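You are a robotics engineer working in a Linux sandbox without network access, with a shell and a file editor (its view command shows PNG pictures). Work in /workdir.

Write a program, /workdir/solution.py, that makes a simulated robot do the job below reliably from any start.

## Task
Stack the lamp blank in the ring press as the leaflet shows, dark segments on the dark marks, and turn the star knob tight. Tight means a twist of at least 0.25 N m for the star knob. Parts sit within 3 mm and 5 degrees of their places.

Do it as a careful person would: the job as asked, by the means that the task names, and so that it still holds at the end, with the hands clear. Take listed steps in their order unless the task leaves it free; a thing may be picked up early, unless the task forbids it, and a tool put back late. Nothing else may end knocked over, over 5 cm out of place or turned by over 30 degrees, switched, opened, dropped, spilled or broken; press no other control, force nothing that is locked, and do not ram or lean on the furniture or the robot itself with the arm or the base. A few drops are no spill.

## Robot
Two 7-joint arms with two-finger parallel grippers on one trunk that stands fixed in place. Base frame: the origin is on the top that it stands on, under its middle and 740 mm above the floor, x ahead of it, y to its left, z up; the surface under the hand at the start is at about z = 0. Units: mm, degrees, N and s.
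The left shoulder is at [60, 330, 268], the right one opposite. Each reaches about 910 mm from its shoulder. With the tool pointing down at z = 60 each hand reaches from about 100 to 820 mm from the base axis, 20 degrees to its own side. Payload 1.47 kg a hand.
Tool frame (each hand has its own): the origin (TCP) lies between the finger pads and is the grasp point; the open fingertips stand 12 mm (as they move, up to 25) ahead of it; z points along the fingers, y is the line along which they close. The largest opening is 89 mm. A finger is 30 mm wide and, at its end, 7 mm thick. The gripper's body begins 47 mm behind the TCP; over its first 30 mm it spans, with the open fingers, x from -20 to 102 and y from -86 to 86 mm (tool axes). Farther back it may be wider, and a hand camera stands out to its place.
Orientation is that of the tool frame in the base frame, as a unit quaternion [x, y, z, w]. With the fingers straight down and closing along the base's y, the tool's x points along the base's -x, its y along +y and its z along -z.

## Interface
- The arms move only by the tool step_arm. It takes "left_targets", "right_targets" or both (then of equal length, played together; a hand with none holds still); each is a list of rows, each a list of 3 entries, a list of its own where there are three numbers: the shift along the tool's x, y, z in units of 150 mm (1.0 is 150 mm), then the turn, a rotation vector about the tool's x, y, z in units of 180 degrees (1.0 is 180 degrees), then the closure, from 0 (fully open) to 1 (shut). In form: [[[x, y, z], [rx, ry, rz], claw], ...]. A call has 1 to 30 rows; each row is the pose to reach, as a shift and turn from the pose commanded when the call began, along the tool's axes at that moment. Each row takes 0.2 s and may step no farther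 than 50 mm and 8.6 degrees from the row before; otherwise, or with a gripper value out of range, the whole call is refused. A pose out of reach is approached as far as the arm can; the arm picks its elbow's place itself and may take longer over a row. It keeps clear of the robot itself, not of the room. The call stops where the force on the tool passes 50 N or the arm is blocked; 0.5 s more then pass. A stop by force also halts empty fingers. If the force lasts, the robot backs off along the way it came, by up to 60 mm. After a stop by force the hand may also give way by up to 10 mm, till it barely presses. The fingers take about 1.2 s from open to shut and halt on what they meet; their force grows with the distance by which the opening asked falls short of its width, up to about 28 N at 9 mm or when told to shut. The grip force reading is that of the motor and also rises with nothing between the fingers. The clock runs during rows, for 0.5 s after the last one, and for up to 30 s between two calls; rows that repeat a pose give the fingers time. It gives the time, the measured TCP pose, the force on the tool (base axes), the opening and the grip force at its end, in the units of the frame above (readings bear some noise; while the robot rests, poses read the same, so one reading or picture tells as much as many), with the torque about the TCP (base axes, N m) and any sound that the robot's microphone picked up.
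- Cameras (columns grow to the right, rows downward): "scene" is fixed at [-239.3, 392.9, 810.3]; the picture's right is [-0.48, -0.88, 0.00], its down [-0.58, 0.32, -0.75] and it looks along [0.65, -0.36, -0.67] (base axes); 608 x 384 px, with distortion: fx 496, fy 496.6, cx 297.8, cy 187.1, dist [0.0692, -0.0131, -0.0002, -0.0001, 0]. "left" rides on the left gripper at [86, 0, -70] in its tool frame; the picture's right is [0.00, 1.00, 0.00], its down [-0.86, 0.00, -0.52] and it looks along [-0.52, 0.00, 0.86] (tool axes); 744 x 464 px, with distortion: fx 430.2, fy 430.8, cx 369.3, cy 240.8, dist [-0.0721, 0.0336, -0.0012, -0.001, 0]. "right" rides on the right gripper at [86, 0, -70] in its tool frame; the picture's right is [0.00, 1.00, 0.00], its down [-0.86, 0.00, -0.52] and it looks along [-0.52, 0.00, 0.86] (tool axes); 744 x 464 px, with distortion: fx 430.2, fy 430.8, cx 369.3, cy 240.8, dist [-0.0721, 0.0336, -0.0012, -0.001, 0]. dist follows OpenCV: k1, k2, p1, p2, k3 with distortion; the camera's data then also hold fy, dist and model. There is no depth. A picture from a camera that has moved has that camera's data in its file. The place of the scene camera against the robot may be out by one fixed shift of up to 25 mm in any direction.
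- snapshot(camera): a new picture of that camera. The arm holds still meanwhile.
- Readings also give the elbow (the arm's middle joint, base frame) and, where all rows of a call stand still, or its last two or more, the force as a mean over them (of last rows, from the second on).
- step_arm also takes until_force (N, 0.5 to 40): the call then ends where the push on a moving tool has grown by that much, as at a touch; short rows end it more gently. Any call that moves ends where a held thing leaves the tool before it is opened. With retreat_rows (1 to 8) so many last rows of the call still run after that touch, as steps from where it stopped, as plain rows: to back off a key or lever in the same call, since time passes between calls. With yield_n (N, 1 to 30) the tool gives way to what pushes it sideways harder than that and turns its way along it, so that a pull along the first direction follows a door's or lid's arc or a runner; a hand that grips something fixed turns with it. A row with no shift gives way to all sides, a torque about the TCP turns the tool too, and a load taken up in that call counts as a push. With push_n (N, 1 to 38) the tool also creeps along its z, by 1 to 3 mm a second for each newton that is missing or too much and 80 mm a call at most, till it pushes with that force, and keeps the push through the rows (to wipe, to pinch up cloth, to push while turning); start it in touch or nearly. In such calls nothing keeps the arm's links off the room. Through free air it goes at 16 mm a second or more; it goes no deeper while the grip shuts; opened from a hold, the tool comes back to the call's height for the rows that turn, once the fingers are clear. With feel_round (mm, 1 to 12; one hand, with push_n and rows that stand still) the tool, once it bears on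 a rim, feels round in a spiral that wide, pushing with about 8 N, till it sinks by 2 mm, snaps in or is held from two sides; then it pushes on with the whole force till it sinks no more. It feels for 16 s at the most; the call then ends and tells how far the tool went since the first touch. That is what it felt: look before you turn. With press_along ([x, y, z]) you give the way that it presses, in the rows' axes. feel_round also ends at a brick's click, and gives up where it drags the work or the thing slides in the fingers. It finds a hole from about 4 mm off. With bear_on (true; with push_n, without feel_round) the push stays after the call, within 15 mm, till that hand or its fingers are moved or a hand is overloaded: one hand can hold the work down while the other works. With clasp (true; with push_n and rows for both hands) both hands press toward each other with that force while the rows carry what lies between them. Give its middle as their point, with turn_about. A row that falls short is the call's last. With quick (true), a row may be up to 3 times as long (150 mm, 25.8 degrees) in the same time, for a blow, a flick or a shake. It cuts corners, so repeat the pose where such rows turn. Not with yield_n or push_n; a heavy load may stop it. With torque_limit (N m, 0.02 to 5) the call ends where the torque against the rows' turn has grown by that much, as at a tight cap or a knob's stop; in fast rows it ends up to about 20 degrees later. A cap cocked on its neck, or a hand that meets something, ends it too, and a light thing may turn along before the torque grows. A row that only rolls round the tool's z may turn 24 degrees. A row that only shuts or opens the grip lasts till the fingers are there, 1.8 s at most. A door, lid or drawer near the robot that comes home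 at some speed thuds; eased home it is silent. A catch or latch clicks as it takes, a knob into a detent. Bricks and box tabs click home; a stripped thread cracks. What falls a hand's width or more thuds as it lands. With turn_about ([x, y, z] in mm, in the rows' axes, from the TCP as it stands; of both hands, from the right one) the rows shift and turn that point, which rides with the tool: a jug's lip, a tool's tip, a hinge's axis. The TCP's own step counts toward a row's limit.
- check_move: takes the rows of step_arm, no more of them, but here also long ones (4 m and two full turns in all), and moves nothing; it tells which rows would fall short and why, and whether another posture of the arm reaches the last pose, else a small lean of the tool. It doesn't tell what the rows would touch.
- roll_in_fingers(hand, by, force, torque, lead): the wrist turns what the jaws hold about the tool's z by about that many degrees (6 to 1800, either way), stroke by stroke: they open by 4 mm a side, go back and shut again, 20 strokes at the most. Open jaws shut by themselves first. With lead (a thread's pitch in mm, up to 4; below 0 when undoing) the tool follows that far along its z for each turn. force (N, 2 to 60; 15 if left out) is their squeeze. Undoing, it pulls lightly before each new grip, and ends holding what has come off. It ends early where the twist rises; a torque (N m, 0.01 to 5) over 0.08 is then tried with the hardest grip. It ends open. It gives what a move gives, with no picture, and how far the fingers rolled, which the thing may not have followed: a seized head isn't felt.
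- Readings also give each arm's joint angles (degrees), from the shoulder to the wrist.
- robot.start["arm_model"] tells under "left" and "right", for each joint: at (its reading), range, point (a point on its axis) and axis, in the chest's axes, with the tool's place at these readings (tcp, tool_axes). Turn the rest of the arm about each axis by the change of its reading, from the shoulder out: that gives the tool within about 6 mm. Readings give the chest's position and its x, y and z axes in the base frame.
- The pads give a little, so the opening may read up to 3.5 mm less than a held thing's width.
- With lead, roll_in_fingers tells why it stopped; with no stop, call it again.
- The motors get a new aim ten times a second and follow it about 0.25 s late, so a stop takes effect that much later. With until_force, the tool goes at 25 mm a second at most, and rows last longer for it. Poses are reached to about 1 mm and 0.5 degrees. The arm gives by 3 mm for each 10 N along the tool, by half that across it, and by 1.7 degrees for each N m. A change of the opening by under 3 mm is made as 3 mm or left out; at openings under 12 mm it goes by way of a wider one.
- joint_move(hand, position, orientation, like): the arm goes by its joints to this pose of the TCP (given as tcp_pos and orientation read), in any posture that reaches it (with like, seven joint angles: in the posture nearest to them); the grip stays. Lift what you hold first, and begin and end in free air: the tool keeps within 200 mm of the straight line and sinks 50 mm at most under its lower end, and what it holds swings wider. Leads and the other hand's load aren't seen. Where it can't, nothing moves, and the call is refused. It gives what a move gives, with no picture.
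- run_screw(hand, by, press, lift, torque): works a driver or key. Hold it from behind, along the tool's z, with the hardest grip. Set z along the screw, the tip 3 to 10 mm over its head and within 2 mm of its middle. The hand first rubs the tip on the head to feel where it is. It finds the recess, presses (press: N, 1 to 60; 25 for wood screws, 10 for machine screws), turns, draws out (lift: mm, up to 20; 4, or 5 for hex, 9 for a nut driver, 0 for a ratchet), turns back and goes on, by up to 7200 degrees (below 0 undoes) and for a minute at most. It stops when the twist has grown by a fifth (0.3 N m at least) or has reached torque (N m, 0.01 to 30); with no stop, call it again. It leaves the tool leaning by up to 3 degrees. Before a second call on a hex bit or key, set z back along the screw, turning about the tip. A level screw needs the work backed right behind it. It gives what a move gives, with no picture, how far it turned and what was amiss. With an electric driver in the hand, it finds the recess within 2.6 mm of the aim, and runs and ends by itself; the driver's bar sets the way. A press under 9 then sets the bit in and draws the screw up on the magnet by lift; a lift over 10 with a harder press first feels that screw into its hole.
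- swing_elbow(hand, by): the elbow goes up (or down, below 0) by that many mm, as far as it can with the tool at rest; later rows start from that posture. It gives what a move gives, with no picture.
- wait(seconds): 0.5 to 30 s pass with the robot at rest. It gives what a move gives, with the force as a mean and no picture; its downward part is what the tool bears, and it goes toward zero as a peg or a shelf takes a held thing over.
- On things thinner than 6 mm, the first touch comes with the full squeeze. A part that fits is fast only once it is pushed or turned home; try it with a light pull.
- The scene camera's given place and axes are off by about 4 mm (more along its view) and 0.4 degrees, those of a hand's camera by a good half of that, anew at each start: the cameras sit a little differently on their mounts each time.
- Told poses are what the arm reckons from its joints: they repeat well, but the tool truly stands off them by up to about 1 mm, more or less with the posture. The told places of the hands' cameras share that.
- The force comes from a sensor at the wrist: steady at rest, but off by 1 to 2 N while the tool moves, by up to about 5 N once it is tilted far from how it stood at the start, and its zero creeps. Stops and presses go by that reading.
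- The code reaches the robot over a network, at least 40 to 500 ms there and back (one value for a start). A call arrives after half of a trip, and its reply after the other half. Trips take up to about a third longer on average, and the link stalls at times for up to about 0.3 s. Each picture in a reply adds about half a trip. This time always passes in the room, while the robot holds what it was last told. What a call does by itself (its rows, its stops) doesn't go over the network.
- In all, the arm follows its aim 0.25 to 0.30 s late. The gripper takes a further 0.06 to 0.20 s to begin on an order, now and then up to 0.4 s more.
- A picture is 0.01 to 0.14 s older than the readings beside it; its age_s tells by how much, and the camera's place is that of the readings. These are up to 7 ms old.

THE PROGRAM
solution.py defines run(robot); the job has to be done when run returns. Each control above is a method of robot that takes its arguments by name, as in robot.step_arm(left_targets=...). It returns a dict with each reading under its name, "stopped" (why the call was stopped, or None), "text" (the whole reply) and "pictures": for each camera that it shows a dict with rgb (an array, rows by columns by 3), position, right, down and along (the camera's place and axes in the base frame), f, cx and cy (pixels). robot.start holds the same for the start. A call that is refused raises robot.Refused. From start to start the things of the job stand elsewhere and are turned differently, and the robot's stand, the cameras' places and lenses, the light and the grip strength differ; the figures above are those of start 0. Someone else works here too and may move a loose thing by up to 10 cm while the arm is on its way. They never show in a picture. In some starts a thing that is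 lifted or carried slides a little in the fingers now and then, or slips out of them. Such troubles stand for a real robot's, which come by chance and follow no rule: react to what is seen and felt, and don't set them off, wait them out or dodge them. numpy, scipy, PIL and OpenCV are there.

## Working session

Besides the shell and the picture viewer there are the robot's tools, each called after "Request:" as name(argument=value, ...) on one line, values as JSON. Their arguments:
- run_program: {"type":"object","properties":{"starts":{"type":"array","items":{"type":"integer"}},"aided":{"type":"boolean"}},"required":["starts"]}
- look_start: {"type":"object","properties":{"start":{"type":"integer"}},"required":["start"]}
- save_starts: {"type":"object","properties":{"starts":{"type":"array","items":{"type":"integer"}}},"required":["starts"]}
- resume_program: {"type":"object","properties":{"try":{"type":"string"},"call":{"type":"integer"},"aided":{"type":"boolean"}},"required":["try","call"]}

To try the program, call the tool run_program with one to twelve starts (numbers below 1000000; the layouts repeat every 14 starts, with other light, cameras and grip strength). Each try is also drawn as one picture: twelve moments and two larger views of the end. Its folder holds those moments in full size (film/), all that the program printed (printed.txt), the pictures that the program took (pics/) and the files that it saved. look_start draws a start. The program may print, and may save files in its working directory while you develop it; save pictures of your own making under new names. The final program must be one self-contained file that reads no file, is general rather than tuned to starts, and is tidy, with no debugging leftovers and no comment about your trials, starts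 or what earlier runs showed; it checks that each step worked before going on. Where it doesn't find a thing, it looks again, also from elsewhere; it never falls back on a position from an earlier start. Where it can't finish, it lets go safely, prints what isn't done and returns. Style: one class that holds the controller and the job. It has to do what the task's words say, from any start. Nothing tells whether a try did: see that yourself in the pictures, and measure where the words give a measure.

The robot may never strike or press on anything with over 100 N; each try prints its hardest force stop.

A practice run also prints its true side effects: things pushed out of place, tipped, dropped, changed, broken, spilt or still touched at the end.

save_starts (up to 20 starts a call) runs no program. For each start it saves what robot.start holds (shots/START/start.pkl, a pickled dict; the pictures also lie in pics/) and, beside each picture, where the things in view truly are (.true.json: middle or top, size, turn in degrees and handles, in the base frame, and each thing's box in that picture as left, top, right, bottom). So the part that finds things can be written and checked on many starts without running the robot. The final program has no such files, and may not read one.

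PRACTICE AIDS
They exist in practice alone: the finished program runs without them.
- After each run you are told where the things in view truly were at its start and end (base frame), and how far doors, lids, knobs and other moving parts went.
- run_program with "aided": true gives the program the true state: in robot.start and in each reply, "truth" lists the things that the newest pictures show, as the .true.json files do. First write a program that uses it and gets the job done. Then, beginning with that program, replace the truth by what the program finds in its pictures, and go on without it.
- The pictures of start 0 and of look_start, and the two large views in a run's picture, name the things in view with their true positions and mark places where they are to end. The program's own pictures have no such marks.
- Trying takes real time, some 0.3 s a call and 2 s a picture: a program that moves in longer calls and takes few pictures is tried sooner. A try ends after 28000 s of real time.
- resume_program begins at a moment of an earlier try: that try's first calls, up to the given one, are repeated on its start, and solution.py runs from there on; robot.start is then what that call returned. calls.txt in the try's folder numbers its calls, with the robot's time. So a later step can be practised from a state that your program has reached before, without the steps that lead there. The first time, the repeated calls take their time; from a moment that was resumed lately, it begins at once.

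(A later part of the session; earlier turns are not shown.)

```bash
cd /workdir; ls; cat conf.json; wc -l src/*.py lamp.py
```

```text
__pycache__
all9.sh
build.py
cam.py
carve.py
collect.py
conf.json
dev.py
devlib.py
ds.py
ed.py
ev.py
kin.py
lamp.py
lamp_safe032.py
lay.py
lg.sh
lk.py
maps.py
meas.py
ov.py
p1.py
p2.py
p3.py
pics
runs
s1.py
s2.py
s2a.py
s3.py
s4.py
s5.py
s6.py
s7.py
s8.py
s9.py
shots
solution.py
src
st
start0
stub.py
t1.py
t10.py
t11.py
t12.py
t13.py
t14.py
t15.py
t16.py
t17.py
t18.py
t19.py
t2.py
t20.py
t21.py
t22.py
t23.py
t24.py
t25.py
t26.py
t27.py
t28.py
t29.py
t3.py
t30.py
t31.py
t32.py
t33.py
t34.py
t35.py
t36.py
t37.py
t38.py
t39.py
t4.py
t40.py
t41.py
t42.py
t43.py
t44.py
t45.py
t46.py
t47.py
t48.py
t49.py
t5.py
t50.py
t51.py
t6.py
t7.py
t8.py
t9.py
truth.py
v.py
{"skip_tighten":[176,169,149,156,160,171]}
   328 src/a_geo.py
   119 src/b_vis.py
   168 src/c_fit.py
   466 src/d_find.py
   305 src/e_plan.py
   423 src/f_job.py
   583 src/g_work.py
  2392 lamp.py
  4784 total
```

```bash
cd /workdir; cat src/e_plan.py; cat src/f_job.py
```

```text
# ---------------------------------------------------------------- keeping clear

HOVER = 62.0
JOINT_WEIGHT = np.array([1.0, 1.2, 0.8, 0.8, 0.45, 0.5, 0.25])
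# Between its ends a path keeps off the joints' stops, and the upper arm doesn't lean far back.
VIA_RANGE = np.array([(-163, -55, -163, 9, -163, -83, -163), (163, 106, 163, 169, 163, 166, 163)])
TABLE = solid(pose((0, 0, -500)), (3000, 3000, 500))
CEILING = solid(pose((0, 0, 1350)), (3000, 3000, 500))


def hand_balls(opening):
    """Balls that cover a gripper and its camera, as rows of centre (tool axes) and radius."""
    side = np.array([(0, 24, -126, 42), (3, 27, -75, 42), (0, opening / 2 + 28, -52, 26), (0, opening / 2 + 10, -20, 23),
                     (0, opening / 2 + 5, fingertip(opening) - 12, 20)])
    return np.vstack([side, side * (1, -1, 1, 1), [(-32, 0, -100, 42), (89, 0, -83, 27), (56, 0, -110, 29)]])


def load_balls(bodies):
    """Balls that cover held solids, which are given in tool axes."""
    rows = []
    for body in bodies:
        half = body.half + (body.radius, body.radius, 0)
        counts = np.ceil(half / 22).astype(int)
        cells = (np.indices(counts).reshape(3, -1).T * 2 + 1 - counts) * half / counts
        cells = cells[gap_to(solid(np.eye(4), body.half, body.radius), cells) < 2]
        rows.append(np.c_[carry(body.frame, cells), np.full(len(cells), 0.8 * norm(half / counts))])
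    return np.vstack(rows + [np.zeros((0, 4))])


def hand_points(opening):
    """Points that cover the surface of a gripper and its camera, in tool axes."""
    points = []
    for low, high in finger_boxes(opening) + BODY_BOXES:
        lines = [np.linspace(a, b, int((b - a) / 9) + 2) for a, b in zip(low, high)]
        grid = np.stack(np.meshgrid(*lines), -1).reshape(-1, 3)
        points.append(grid[((grid == low) | (grid == high)).any(1)])
    return np.vstack(points)


def part_points(kind):
    return np.vstack([edges_of(outline, z, 6)[:, :3] for outline, bottom, top in prisms(kind) for z in (bottom, top)]
                     + [at_height(outline, top) for outline, _, top in prisms(kind)])


def all_balls(hand, joints, carried):
    """Centres and radii of the balls of an arm and of those that it carries."""
    origins, axes = link_frames(hand, joints)
    centres = origins[..., None, 6, :] + np.einsum('...ij,nj->...ni', axes[..., 6, :, :], carried[:, :3])
    return np.concatenate([arm_balls(hand, joints), centres], -2), np.r_[ARM_BALLS[:, 4], carried[:, 3]]


def steadiness(hand, joints):
    """Positive for the postures that joint_move keeps to: with the hand high up, it lifts an elbow that droops."""
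    elbow, wrist, tcp = (link_frames(hand, joints)[0][:, 2::2] - SHOULDER[hand]).swapaxes(0, 1)
    along = wrist / norm(wrist)[:, None]
    centre = along * (elbow * along).sum(1)[:, None]
    highest = centre[:, 2] + norm(elbow - centre) * norm(along[:, :2])
    return elbow[:, 2:] - np.minimum(highest - 50, tcp[:, 2] + 60)[:, None]


def make_gauge(hand, keep_off, carried, other=None):
    """A function that tells, for sets of joint angles, by how much each ball is farther than need be from each
    obstacle. keep_off lists (solid, distance); other holds the balls of the other arm."""
    links = np.r_[BALL_LINK, np.full(len(carried), 6)]
    moving = np.arange(len(links)) > 3
    one, two = np.nonzero((links[:, None] < 2) & (links > 3) | (links[:, None] == 3) & (links == 6))

    def gauge(joints):
        joints = np.atleast_2d(joints)
        centres, radii = all_balls(hand, joints, carried)
        slack = [steadiness(hand, joints), norm(centres[:, one] - centres[:, two]) - radii[one] - radii[two] - 8]
        centres, radii = centres[:, moving], radii[moving]
        slack += [gap_to(body, centres) - radii - distance for body, distance in keep_off]
        if other is not None:
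            slack.append((norm(centres[:, :, None] - other[0][3:]) - other[1][3:]).min(2) - radii - 28)
        return np.concatenate(slack, 1)
    return gauge


def joint_distance(one, other):
    return norm((np.asarray(one) - other) * JOINT_WEIGHT)


def nearness(one, other):
    """1 for the same posture, falling to 0 for quite different ones."""
    return np.exp(-(joint_distance(one, other) / 28) ** 2)


def strain(joints):
    """A cost for joints near their stops and for an arm near full stretch."""
    room = np.minimum(joints - JOINT_RANGE[:, 0], JOINT_RANGE[:, 1] - joints)
    return (np.maximum(32 - room, 0) ** 2).sum(-1) / 12 + np.maximum(50 - joints[..., 3], 0) ** 2 / 10


def find_path(gauge, start, goals, random, rounds=500):
    """Joint angles that lead by straight steps from start to one of the goals, or None.

    What is too near an obstacle at either end may stay that near, but come no nearer.
    """
    floor = np.minimum(0, np.minimum(gauge(start)[0], gauge(goals).min(0)) - 1.5)

    def free_part(a, b):
        line = np.linspace(a, b, int(joint_distance(a, b) / 1.5) + 2)[1:]
        blocked = np.flatnonzero((gauge(line) < floor).any(1))
        return line if len(blocked) == 0 else line[:max(blocked[0] - 1, 0)], len(blocked) == 0

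    def grow(tree, target):
        near = tree[int(np.argmin(joint_distance([path[-1] for path in tree], target)))]
        line, whole = free_part(near[-1], target)
        if len(line):
            tree.append(near + [line[-1]])
        return len(line) > 0, whole

    for goal in goals:
        if free_part(start, goal)[1]:
            return [start, goal]
    trees = [[[start]], [[goal] for goal in goals]]
    for k in range(rounds):
        between = start + (goals[random.integers(len(goals))] - start) * random.random()
        target = between + random.normal(size=7) * min(8 + 0.25 * k, 70) / JOINT_WEIGHT ** 0.5
        one, other = trees[k % 2], trees[1 - k % 2]
        if grow(one, np.clip(target, *VIA_RANGE))[0] and grow(other, one[-1][-1])[1]:
            path = trees[0][-1] + trees[1][-1][-2::-1]
            break
    else:
        return None
    for _ in range(40):
        if len(path) > 2:
            i, j = sorted(random.choice(len(path) - 1, 2, replace=False))
            a, b = (path[n] + (path[n + 1] - path[n]) * random.random() for n in (i, j))
            if free_part(a, b)[1]:
                path = path[:i + 1] + [a, b] + path[j + 1:]
    short = [0]
    while short[-1] < len(path) - 1:
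        short.append(next(j for j in range(len(path) - 1, short[-1], -1)
                          if j == short[-1] + 1 or free_part(path[short[-1]], path[j])[1]))
    return [path[n] for n in short]


def lowered(hand, joints, in_tool, z):
    """The nearest posture in which a load hangs level with its foot at z, over the same place; else the same one."""
    load = tool_pose(hand, joints) @ in_tool
    tipping = np.cross(load[:3, 2], (0, 0, 1))
    tool = pose((*load[:2, 3], z), Rotation.from_rotvec(tipping).as_matrix() @ load[:3, :3]) @ inverse(in_tool)
    near = np.vstack([postures(hand, tool, joints[6] + np.arange(-30, 31, 2.0), 12), np.full(7, 1e3)])
    distances = joint_distance(near, joints)
    return near[distances.argmin()] if distances.min() < 70 else joints


def low_path(hand, gauge, path, in_tool):
    """Bends a path so that its load stays level and low, as far as that leaves the path free."""
    points = [path[0]]
    for start, end in zip(path, path[1:]):
        length = norm(np.diff(link_frames(hand, np.linspace(start, end, 20))[0][:, 6], axis=0)).sum()
        points += list(np.linspace(start, end, int(max(length / 130, joint_distance(start, end) / 45)) + 2)[1:])
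    first, last = (tool_pose(hand, joints) @ in_tool for joints in (path[0], path[-1]))
    floor = np.minimum(0, gauge(np.array(points)).min(0) - 3)
    for k in list(range(1, len(points) - 1)) * 2:
        load = tool_pose(hand, points[k]) @ in_tool
        z = max([HOVER + 8] + [end[2, 3] + 40 - apart(load, end) for end in (first, last) if end[2, 3] > 2 * HOVER])
        for height in z + np.array([0, 30, 70, 120]):
            joints = lowered(hand, points[k], in_tool, height) if height < load[2, 3] + 10 else points[k]
            if (gauge(np.linspace(joints, [points[k - 1], points[k + 1]], 12).reshape(-1, 7)) >= floor).all():
                points[k] = joints
                break
    return points


def hand_gap(tools, points, bodies):
    """The least distance of tool points from solids, on the straight way through some tool poses."""
    cloud = [carry(tools[0], points)]
    for start, end in zip(tools, tools[1:]):
        count = int(norm(end[:3, 3] - start[:3, 3]) / 14) + 1
        cloud += list(np.linspace(carry(start, points), carry(end, points), count + 1)[1:])
    cloud = np.vstack(cloud)
    middle = (cloud.min(0) + cloud.max(0)) / 2
    extent = norm(cloud - middle).max()
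    return min([gap_to(body, cloud).min() for body in bodies if gap_to(body, middle) < extent + 20], default=20.0)


# ---------------------------------------------------------------- places to look from

def viewing_pose(target, yaw, lean, distance):
    """A tool pose in which the hand's camera looks at a point from a distance."""
    axes = tool_axes(yaw, lean)
    return pose(target - axes @ (distance * CAMERA_AXIS + CAMERA_PLACE), axes)


def sureness(eye, places):
    """The chance that a part in plain view at each of some places is found."""
    return 0.97 - 0.8 * ramp(norm(places - eye), 400, 900)


def in_sight(tool, places, bodies):
    """For each of some places, the chance that a part there is found from a tool pose, with solids in the way."""
    eye = carry(tool, CAMERA_PLACE)
    x, y, z = ((places - eye) @ tool[:3, :3] @ turn(1, -31.3)).T
    inside = np.flatnonzero((np.abs(y) < 0.75 * z) & (x < 0.45 * z) & (x > -0.3 * z))
    sights = np.linspace(places[inside], eye, 12)[1:]
    free = np.min([gap_to(body, sights).min(0) for body in bodies], 0) > 12
    return np.isin(np.arange(len(places)), inside[free]) * sureness(eye, places)


# ---------------------------------------------------------------- grips

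def make_grip(kind, centre, across, width, lean, depth, short=False):
    """A grip that closes along the direction across, with the pads' lowest corner that deep under the part's top.
    Its tool pose is in the part's frame. The middle of what the pads cover lies at centre; in a short grip only their
    front reaches it. Its doubt is a cost for all that makes it less sure. Where the hand can't lean that far on the
    table, the part is put down on an edge, in the pose rest, and falls flat from there."""
    axes, usual = tool_axes(across - 90, lean), min(KINDS[kind].height - 1.8, 15.5)
    x, back = np.meshgrid(np.linspace(-15, 15, 31), np.arange(41.0))
    pad = np.c_[x.ravel(), 0 * x.ravel(), fingertip(width) - back.ravel()] @ axes.T
    lowest = pad[pad[:, 2].argmin()]
    covered = pad[np.abs(pad[:, 2] - lowest[2] - depth + 12) < 12]
    middle = lowest - 3 * turn(2, across - 90)[:, 0] if short else (covered.min(0) + covered.max(0)) / 2
    doubt = 1.5 * abs(lean - 36) * (kind != 'star knob' or lean != 0) + 40 * (width > KINDS[kind].width) + 30 * short
    rest = pose(axes=tool_axes(across - 90, np.clip(lean, -25, 63)) @ axes.T)
    doubt += 9 * max(usual - depth, 0) + 2 * max(tilt_of(rest) - 27, 0)
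    corners = np.vstack([at_height(outline, bottom) for outline, bottom, _ in prisms(kind)])
    return Record(tool=pose((*(centre - middle[:2]), KINDS[kind].height - depth - lowest[2]), axes), width=width,
                  lean=lean, doubt=doubt, rest=raised(rest, -carry(rest, corners)[:, 2].min()))


def face_grip(kind, lean, later, height):
    """A grip on the flat faces of a segment that stands on its broad side, with the pads down to a height.
    If the hand later leans the other way, it puts the segment on an end, from where the usual grips lay it flat."""
    standing, width = pose((-13, 0, 15), turn(1, 90)), KINDS[kind].height
    tool = inverse(standing) @ make_grip(kind, np.zeros(2), 0, width, lean, width - height).tool
    rest = pose(axes=tool_axes(-90, later) @ tool_axes(-90, lean).T) @ standing
    return Record(tool=tool, width=width, lean=lean, doubt=140 + 4 * height + 200 * (later == lean),
                  rest=raised(rest, -carry(rest, part_points(kind))[:, 2].min()))


def fitting_grips(kind):
    """The grips with which a part can be put in the press; the hand leans so that it passes the rod."""
    size, middle = KINDS[kind], np.zeros(2)
    if 'segment' in kind:
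        return [make_grip(kind, np.array([0, side * aside]), 90 + 90 * side, size.width, lean, depth) for side in (-1, 1)
                for lean, depth, aside in ((36, 15.5, 0), (45, 15.5, 0), (55, 8, 13))]
    if kind == 'star knob':
        return [make_grip(kind, middle, 30, size.width, 0, 16)]
    return [make_grip(kind, middle, 0, size.width, lean, min(size.height - 1.8, 17)) for lean in (41, 50)]


def fetching_grips(kind):
    """All grips that can move a part about the table, the surest first."""
    size = KINDS[kind]
    holds = [(np.zeros(2), across, size.width) for across in ((30, 0) if kind == 'star knob' else (0,))]
    if 'segment' in kind:
        holds = [(np.array(centre), across + half_turn, width) for half_turn in (0, 180) for centre, across, width in
                 (((0, 0), 0, 30), ((4, 4.6), 67.5, 57.4), ((4, -4.6), 112.5, 57.4), ((13, 0), 90, 62))]
    depths = {min(size.height - 1.8, depth) for depth in (17 if kind == 'shoulder disc' else 20, 13, 7)}
    grips = [make_grip(kind, *hold, lean, depth, short) for hold in holds for lean in (-25, 0, 20, 38, 48, 56, 63, 77, 89)
             for depth in depths for short in (False, True)[:1 + (30 < lean < 70 and depth > 7)]]
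    if 'segment' in kind:
        grips += [face_grip(kind, *leans, height) for height in (3, PLATE_TOP + 3)
                  for leans in ((-22, 62), (62, -22), (0, 0), (28, 28), (52, 52))]
    if kind == 'star knob':  # These take it on its rim or upside down.
        grips += [make_grip(kind, *hold, lean, depth) for hold in holds for lean, depth in ((-48, 20), (-89, 20), (150, 51.5))]
    return sorted(grips, key=lambda grip: grip.doubt)


def card_grips():
    """The grips that take the leaflet's face by a side edge, abreast of its centre of weight."""
    face = card_solids(np.eye(4))[0].frame
    return [Record(tool=face @ pose((CARD_FACE / 2 - 75, end * (CARD_WIDTH / 2 - 13), 0),
                                    turn(2, -end * lean) @ turn(0, 90 * end) @ turn(2, roll)), width=2.5, rest=TENT)
            for end, lean, roll in product((1, -1), (-15, 10, 28, 45), (0, 180))]


def card_way(tool):
    """The tool poses by which a hand comes along its fingers to a grip on the leaflet and lifts it."""
    return [tool @ pose((0, 0, -70)), tool, raised(tool, HOVER)]


def symmetries(kind, step=20):
    """Turns about its own axis that leave a part looking the same."""
    return (0,) if 'segment' in kind else range(0, 360, 60) if kind == 'star knob' else range(0, 360, step)


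def like_poses(part, step=20):
    """The poses that a part can be taken to have; for one that stands on edge, either face may count as its top."""
< truncated lines 286-504 >
...ack([hand_balls(held.width), load_balls(part_solids(held.kind, held.frame))])
        return hand_balls(self.opening(hand))

    def gauge(self, hand, planned=None):
        """The gauge for an arm as things stand or, for a planned load, with the other arm out of the way.
        A load also has to stay low, over the table, fairly upright and well off the pedestals."""
        other, held = HANDS[hand == 'left'], planned or self.held
        gauge = make_gauge(hand, self.room_bodies(hand) + self.table_bodies(), self.carried(hand, held),
                           None if planned else all_balls(other, self.joints(other), self.carried(other)))
        if not held or held.hand != hand:
            return gauge
        balls, upright = load_balls(part_solids(held.kind, held.frame)), footing(held)[:3, 2]

        def loaded(joints):
            tcp, axes = (frames[:, 6] for frames in link_frames(hand, np.atleast_2d(joints)))
            centres = tcp[:, None] + balls[:, :3] @ axes.swapaxes(1, 2)
            aside = [(norm((centres - shoulder)[..., :2]) - balls[:, 3]).min(1) - 85 for shoulder in SHOULDER.values()]
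            return np.column_stack([gauge(joints), 340 - tcp[:, 2], inside_table(self.press, self.sides, tcp),
                                    300 * (axes[:, 2] @ upright - 0.6), *aside])
        return loaded

    # ------------------------------------------------------------ planning

    def approaches(self, hand, ways, opening, bodies, load=(), tolls=None):
        """The postures from which the hand can follow one of some ways, each a list of tool poses, with their costs.
        The ways may have tolls, which add to these."""
        carried = np.vstack([hand_balls(opening), load_balls(load)])
        room = make_gauge(hand, self.room_bodies(hand), carried)
        above, low = (make_gauge(hand, self.table_bodies(), balls) for balls in (carried, carried[:0]))
        points, found = hand_points(opening), []
        for index, tools in enumerate(ways):
            last = postures(hand, tools[-1])
            gap = hand_gap(tools, points, bodies) if len(last) else 0
            joints = postures(hand, tools[0])[::2] if gap > 2.5 else []
            if len(joints) == 0:
                continue
            chain, slack = joints, np.minimum(room(joints).min(1), above(joints).min(1) + 30)
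            usable, cost = above(joints).min(1) > -11, strain(joints) + 4 * max(9 - gap, 0)
            cost += 0 if tolls is None else tolls[index]
            for tool in tools[1:]:
                following = np.vstack([postures(hand, tool), np.full(7, 1e3)])
                jumps = joint_distance(chain[:, None], following)
                chain, usable = following[jumps.argmin(1)], usable & (jumps.min(1) < 40)
                slack = np.minimum(slack, np.minimum(room(chain).min(1), low(chain).min(1) + 6))
                cost += strain(chain) / (len(tools) - 1) + 2 * np.maximum(jumps.min(1) - 18, 0)
            cost += np.maximum(30 - slack, 0) ** 2 / 12
            cost += sum(60 * nearness(joints, shunned) for whose, shunned in self.mishaps if whose == hand)
            found += [(cost[k], index, joints[k]) for k in np.argsort(cost) if usable[k] and slack[k] > -8][:40]
        found = sorted(found, key=lambda item: item[0])[:360]
        if not found:
            return None
        cost, index, joints = map(np.array, zip(*found))
        return Record(cost=cost, index=index, joints=joints)

    def cramp(self, hand, joints):
        """A cost for postures in which the hand has little room to turn round its own z."""
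        room = make_gauge(hand, self.room_bodies(hand), hand_balls(KNOB_JAWS))
        slack = [room(np.c_[joints[:, :6], np.full(len(joints), roll)]).min(1) for roll in range(-120, 121, 40)]
        return 12 * np.maximum(45 - np.min(slack, 0), 0)

    def neighbours(self, but=None):
        """The solids that a hand near the table has to miss."""
        parts = [body for part in without(self.loose, but) for body in part_solids(part.kind, part.frame)]
        grown = [solid(body.frame, body.half, skin=5) for body in self.card_bodies()]
        return parts + grown + press_solids(self.press) + FIXTURES + HULLS

    def seats(self, kind):
        """The free places of a kind of part in the press."""
        if 'segment' not in kind:
            top = self.stack[-1].frame[2, 3] + KINDS[self.stack[-1].kind].height
            return [raised(self.press, top)]
        seats = [self.press @ flat_pose(0, 0, 90 * k + 45 * (kind == 'pale segment')) @ pose((SLOT_RADIUS, 0, PLATE_TOP))
                 for k in range(4)]
        return [seat for seat in seats if all(apart(seat, part.frame) > 20 for part in self.stack)]

    @staticmethod
    def ways_in(kind, seat):
        """Lists of poses through which a part can go to its seat; it is aimed from the second.
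        Segments come in from outside over the fence, so that they wedge their neighbours apart; where room is short
        out there, they lean in a little."""
        if 'segment' in kind:
            return [[seat @ pose((x, 0, z), turn(1, -tip)) for x, z in ((start, 80), (out, 46), (out, 8), (0, 8), (0, 0))]
                    for start, out, tip in ((28, 6, 0), (8, 6, 0), (3, 3, 3.5))]
        return [[raised(seat, ROD_TOP + above - seat[2, 3]) for above in (45, 20)] + [seat]]

    def plan_put(self, load, spot=None):
        """Options for taking a load to a spot on the table or, with none given, to a seat in the press."""
        places = [place @ flat_pose(0, 0, yaw) @ load.rest for place in (self.seats(load.kind) if spot is None else [spot])
                  for yaw in (range(0, 360, 20) if load.kind == 'star knob' else symmetries(load.kind))]
        if spot is None:
            ways = [way for place in places for way in self.ways_in(load.kind, place)]
            bodies = [body for body in self.neighbours() if body.frame[2, 3] + body.half[2] > FENCE_TOP + 1]
        else:
            ways, bodies = [[raised(place, HOVER), place] for place in places], self.neighbours() + self.stack_bodies()
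        options = self.approaches(load.hand, [[frame @ inverse(load.frame) for frame in way] for way in ways], load.width + 2,
                                  bodies, part_solids(load.kind, load.frame),
                                  [12 * tilt_of(way[-1]) * (spot is None) for way in ways])
        if options and spot is None and load.kind == 'star knob':
            options.cost += self.cramp(load.hand, options.joints)
        return options and Record(**vars(options), ways=ways)

    def plan_grip(self, hand, part, grip):
        """Options for taking a part with a grip, from straight above if there is room, else along the fingers.
        A segment is rather not turned over."""
        corners = np.vstack([box_corners(*box) for box in finger_boxes(grip.width) + finger_boxes(grip.width + 18) + BODY_BOXES])
        tools = [frame @ grip.tool for frame in like_poses(part)]
        tools = [tool for tool in tools if carry(tool, corners)[:, 2].min() > 0.4 and len(postures(hand, tool))]
        if not tools:
            return None
        bodies, points = self.neighbours(part) + self.stack_bodies(), part_points(part.kind)
        real = without(bodies, *HULLS)
        least = min(hand_gap([part.frame], points, real) - 0.5, 5)
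        for play, slant in ((18, 0), (9, 0), (18, 1), (9, 1)):
            ways = [[shifted(tool, way_off(tool, slant)), tool] for tool in tools
                    if hand_gap([part.frame, shifted(part.frame, way_off(tool, slant))], points, real) > least]
            tolls = [60 * abs(tool[2, 1]) + 150 * ('segment' in part.kind and turn_between(tool, part.frame @ grip.tool) > 90)
                     for _, tool in ways]
            options = self.approaches(hand, ways, grip.width + play, bodies, tolls=tolls)
            if options:
                options.cost += 40 * (play < 18) + 20 * slant + grip.doubt
                return Record(**vars(options), ways=ways, hand=hand, part=part, grip=grip, play=play, spot=None)
        return None

    def best_plan(self, pairs, limit=np.inf):
        """The cheapest of some pairs of a pick and a put that have a free way between them and cost less than limit.
        The pick's costs then include what follows."""
        choices = [Record(pick=pick, put=put, first=TRAVEL_COST * joint_distance(pick.joints, self.joints(pick.hand))[:, None],
                          cost=pick.cost[:, None] + put.cost + TRAVEL_COST * joint_distance(pick.joints[:, None], put.joints))
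                   for pick, put in pairs if pick and put]
        for _ in range(6 * bool(choices)):
            choice = min(choices, key=lambda choice: (choice.first + choice.cost).min())
            pick, put, totals = choice.pick, choice.put, choice.first + choice.cost
            i, j = np.unravel_index(totals.argmin(), totals.shape)
            if totals[i, j] > limit:
                break
            load = load_of(pick.hand, pick.part.kind, pick.grip)
            path = find_path(self.gauge(pick.hand, load), pick.joints[i], put.joints[j:j + 1], self.random, 150)
            like_pick = nearness(pick.joints, pick.joints[i])
            if path is not None:
                return Record(**{**vars(pick), 'cost': choice.cost.min(1) + 200 * (like_pick < 0.2)}, total=totals[i, j])
            choice.cost += 400 * np.outer(like_pick, nearness(put.joints, put.joints[j])) ** 0.25
        return None

    def plan_transfer(self, parts):
        """How to bring one of some like parts into the press: straight or, where that is awkward or it doesn't lie
        flat on the table, by way of a spot where it is gripped anew."""
        kind = parts[0].kind
        puts = [(hand, grip, self.plan_put(load_of(hand, kind, grip))) for hand in HANDS for grip in fitting_grips(kind)]
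        puts = [entry for entry in puts if entry[2]]
        if not puts:
            return None
        best = self.best_plan((self.plan_grip(hand, part, grip), put) for part in parts if on_table(part.frame)
                              for hand, grip, put in puts)
        least = min(put.cost.min() + grip.doubt for _, grip, put in puts)
        for part in parts:
            if best is None or best.total > least + 190:
                best = self.plan_fetch(part, puts, least, np.inf if best is None else best.total - 30) or best
        return best

    def plan_fetch(self, part, puts, least, limit):
        """A plan that takes a part to a spot from which it goes into the press at not much over the least cost."""
        picks = (self.plan_grip(hand, part, grip) for grip in fetching_grips(part.kind) for hand in HANDS)
        picks = sorted(islice(filter(None, picks), 12), key=lambda pick: pick.cost.min())[:5]
        if not picks or picks[0].cost.min() + least > limit:
            return None
        others, self.loose, plan = self.loose, without(self.loose, part), None
        for k, spot in enumerate(self.spots(part, {hand for hand, _, _ in puts}, picks[0].hand)):
            there = Record(kind=part.kind, frame=spot)
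            onward = self.best_plan(((self.plan_grip(hand, there, grip), put) for hand, grip, put in puts), least + 130 + 2 * k)
            plan = onward and self.best_plan((pick, self.plan_put(load_of(pick.hand, part.kind, pick.grip), spot)) for pick in picks)
            if plan:
                plan.spot, plan.total = spot, plan.total + onward.cost.min()
                break
        self.loose = others
        return plan if plan and plan.total < limit else None

    def spots(self, part, takers, bringer):
        """Free places on the table, those first that both arms concerned reach with ease."""
        points = level_grid(flat_pose(300, 0), 600, 30, 10).reshape(-1, 3)
        size = norm(prisms(part.kind)[0][0]).max()
        bodies = self.neighbours(part)
        room = np.min([gap_to(body, points) for body in bodies] + [inside_table(self.press, self.sides, points) - 40], 0) - size

        def unease(hand):
            return np.maximum(np.abs(norm(points[:, :2] - SHOULDER[hand][:2]) - 470) - 90, 0)

        cost = np.min([unease(hand) for hand in takers], 0) + unease(bringer) + 2 * np.maximum(90 - room, 0)
        cost += 0.1 * norm(points - self.press[:3, 3]) + 1e4 * (room < 15)
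        cost += np.maximum(190 - room, 0) * (tilt_of(part.frame) > 60)
        cost += 30 * (norm(points[:, None] - self.places[self.unseen > 0.5]) < size + 30).sum(1)
        chosen = []
        for point in points[np.argsort(cost)[:int((cost < 1e4).sum())]]:
            if len(chosen) < 20 and all(norm(point - other) > 70 for other in chosen):
                chosen.append(point)
        return [flat_pose(*point[:2], yaw) for point in chosen
                for yaw in (range(0, 360, 45) if 'segment' in part.kind else (0,))]

    def plan_card(self, spots):
        """How to take the leaflet to one of some spots, which are given with their costs."""
        card, self.card, pairs = self.card, None, []
        bodies = self.neighbours() + self.stack_bodies()
        for hand, grip in product(HANDS, card_grips()):
            ways = [card_way(card @ grip.tool)]
            own = hand_gap(ways[0][:2], hand_points(CARD_JAWS), card_solids(card))
            pick = self.approaches(hand, ways, CARD_JAWS, bodies) if own > 4 else None
            if pick:
                ways = [card_way(spot @ TENT @ grip.tool)[::-1] for spot, _ in spots]
                put = self.approaches(hand, ways, CARD_JAWS, bodies, card_solids(inverse(grip.tool)), [cost for _, cost in spots])
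                pairs.append((Record(**vars(pick), hand=hand, part=Record(kind='leaflet'), grip=grip, put=put, ways=ways), put))
        plan, self.card = self.best_plan(pairs), card
        return plan

    def card_spots(self):
        """Places for the pitched leaflet with their costs: off the press, the parts and what hasn't been seen."""
        bodies = [body for part in self.loose for body in part_solids(part.kind, part.frame)] + FIXTURES
        rims = np.vstack([solid_corners(body) for body in bodies + [post(*self.press[:2, 3], 170, 10)]])
        taken = at_height(np.unique(rims[:, :2].round(), axis=0), 10)
        points, spots = level_grid(self.press, 630, 30, 0).reshape(-1, 3), []
        for yaw in range(0, 360, 15):
            corners = points[:, None] + solid_corners(TENT_ROOM) @ turn(2, yaw).T
            inside = points[inside_table(self.press, self.sides, corners).min(1) > 25]
            room, cover = (gap_to(TENT_ROOM, (others - inside[:, None]) @ turn(2, yaw)) for others in (taken, self.places))
            costs = 3 * np.maximum(90 - room.min(1), 0) + 4 * (cover < 40) @ self.unseen.clip(0, 1)
            spots += [(flat_pose(*point[:2], yaw), cost) for point, cost, gap in zip(inside, costs, room.min(1)) if gap > 15]
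        return sorted(spots, key=lambda spot: spot[1])[:300]
```

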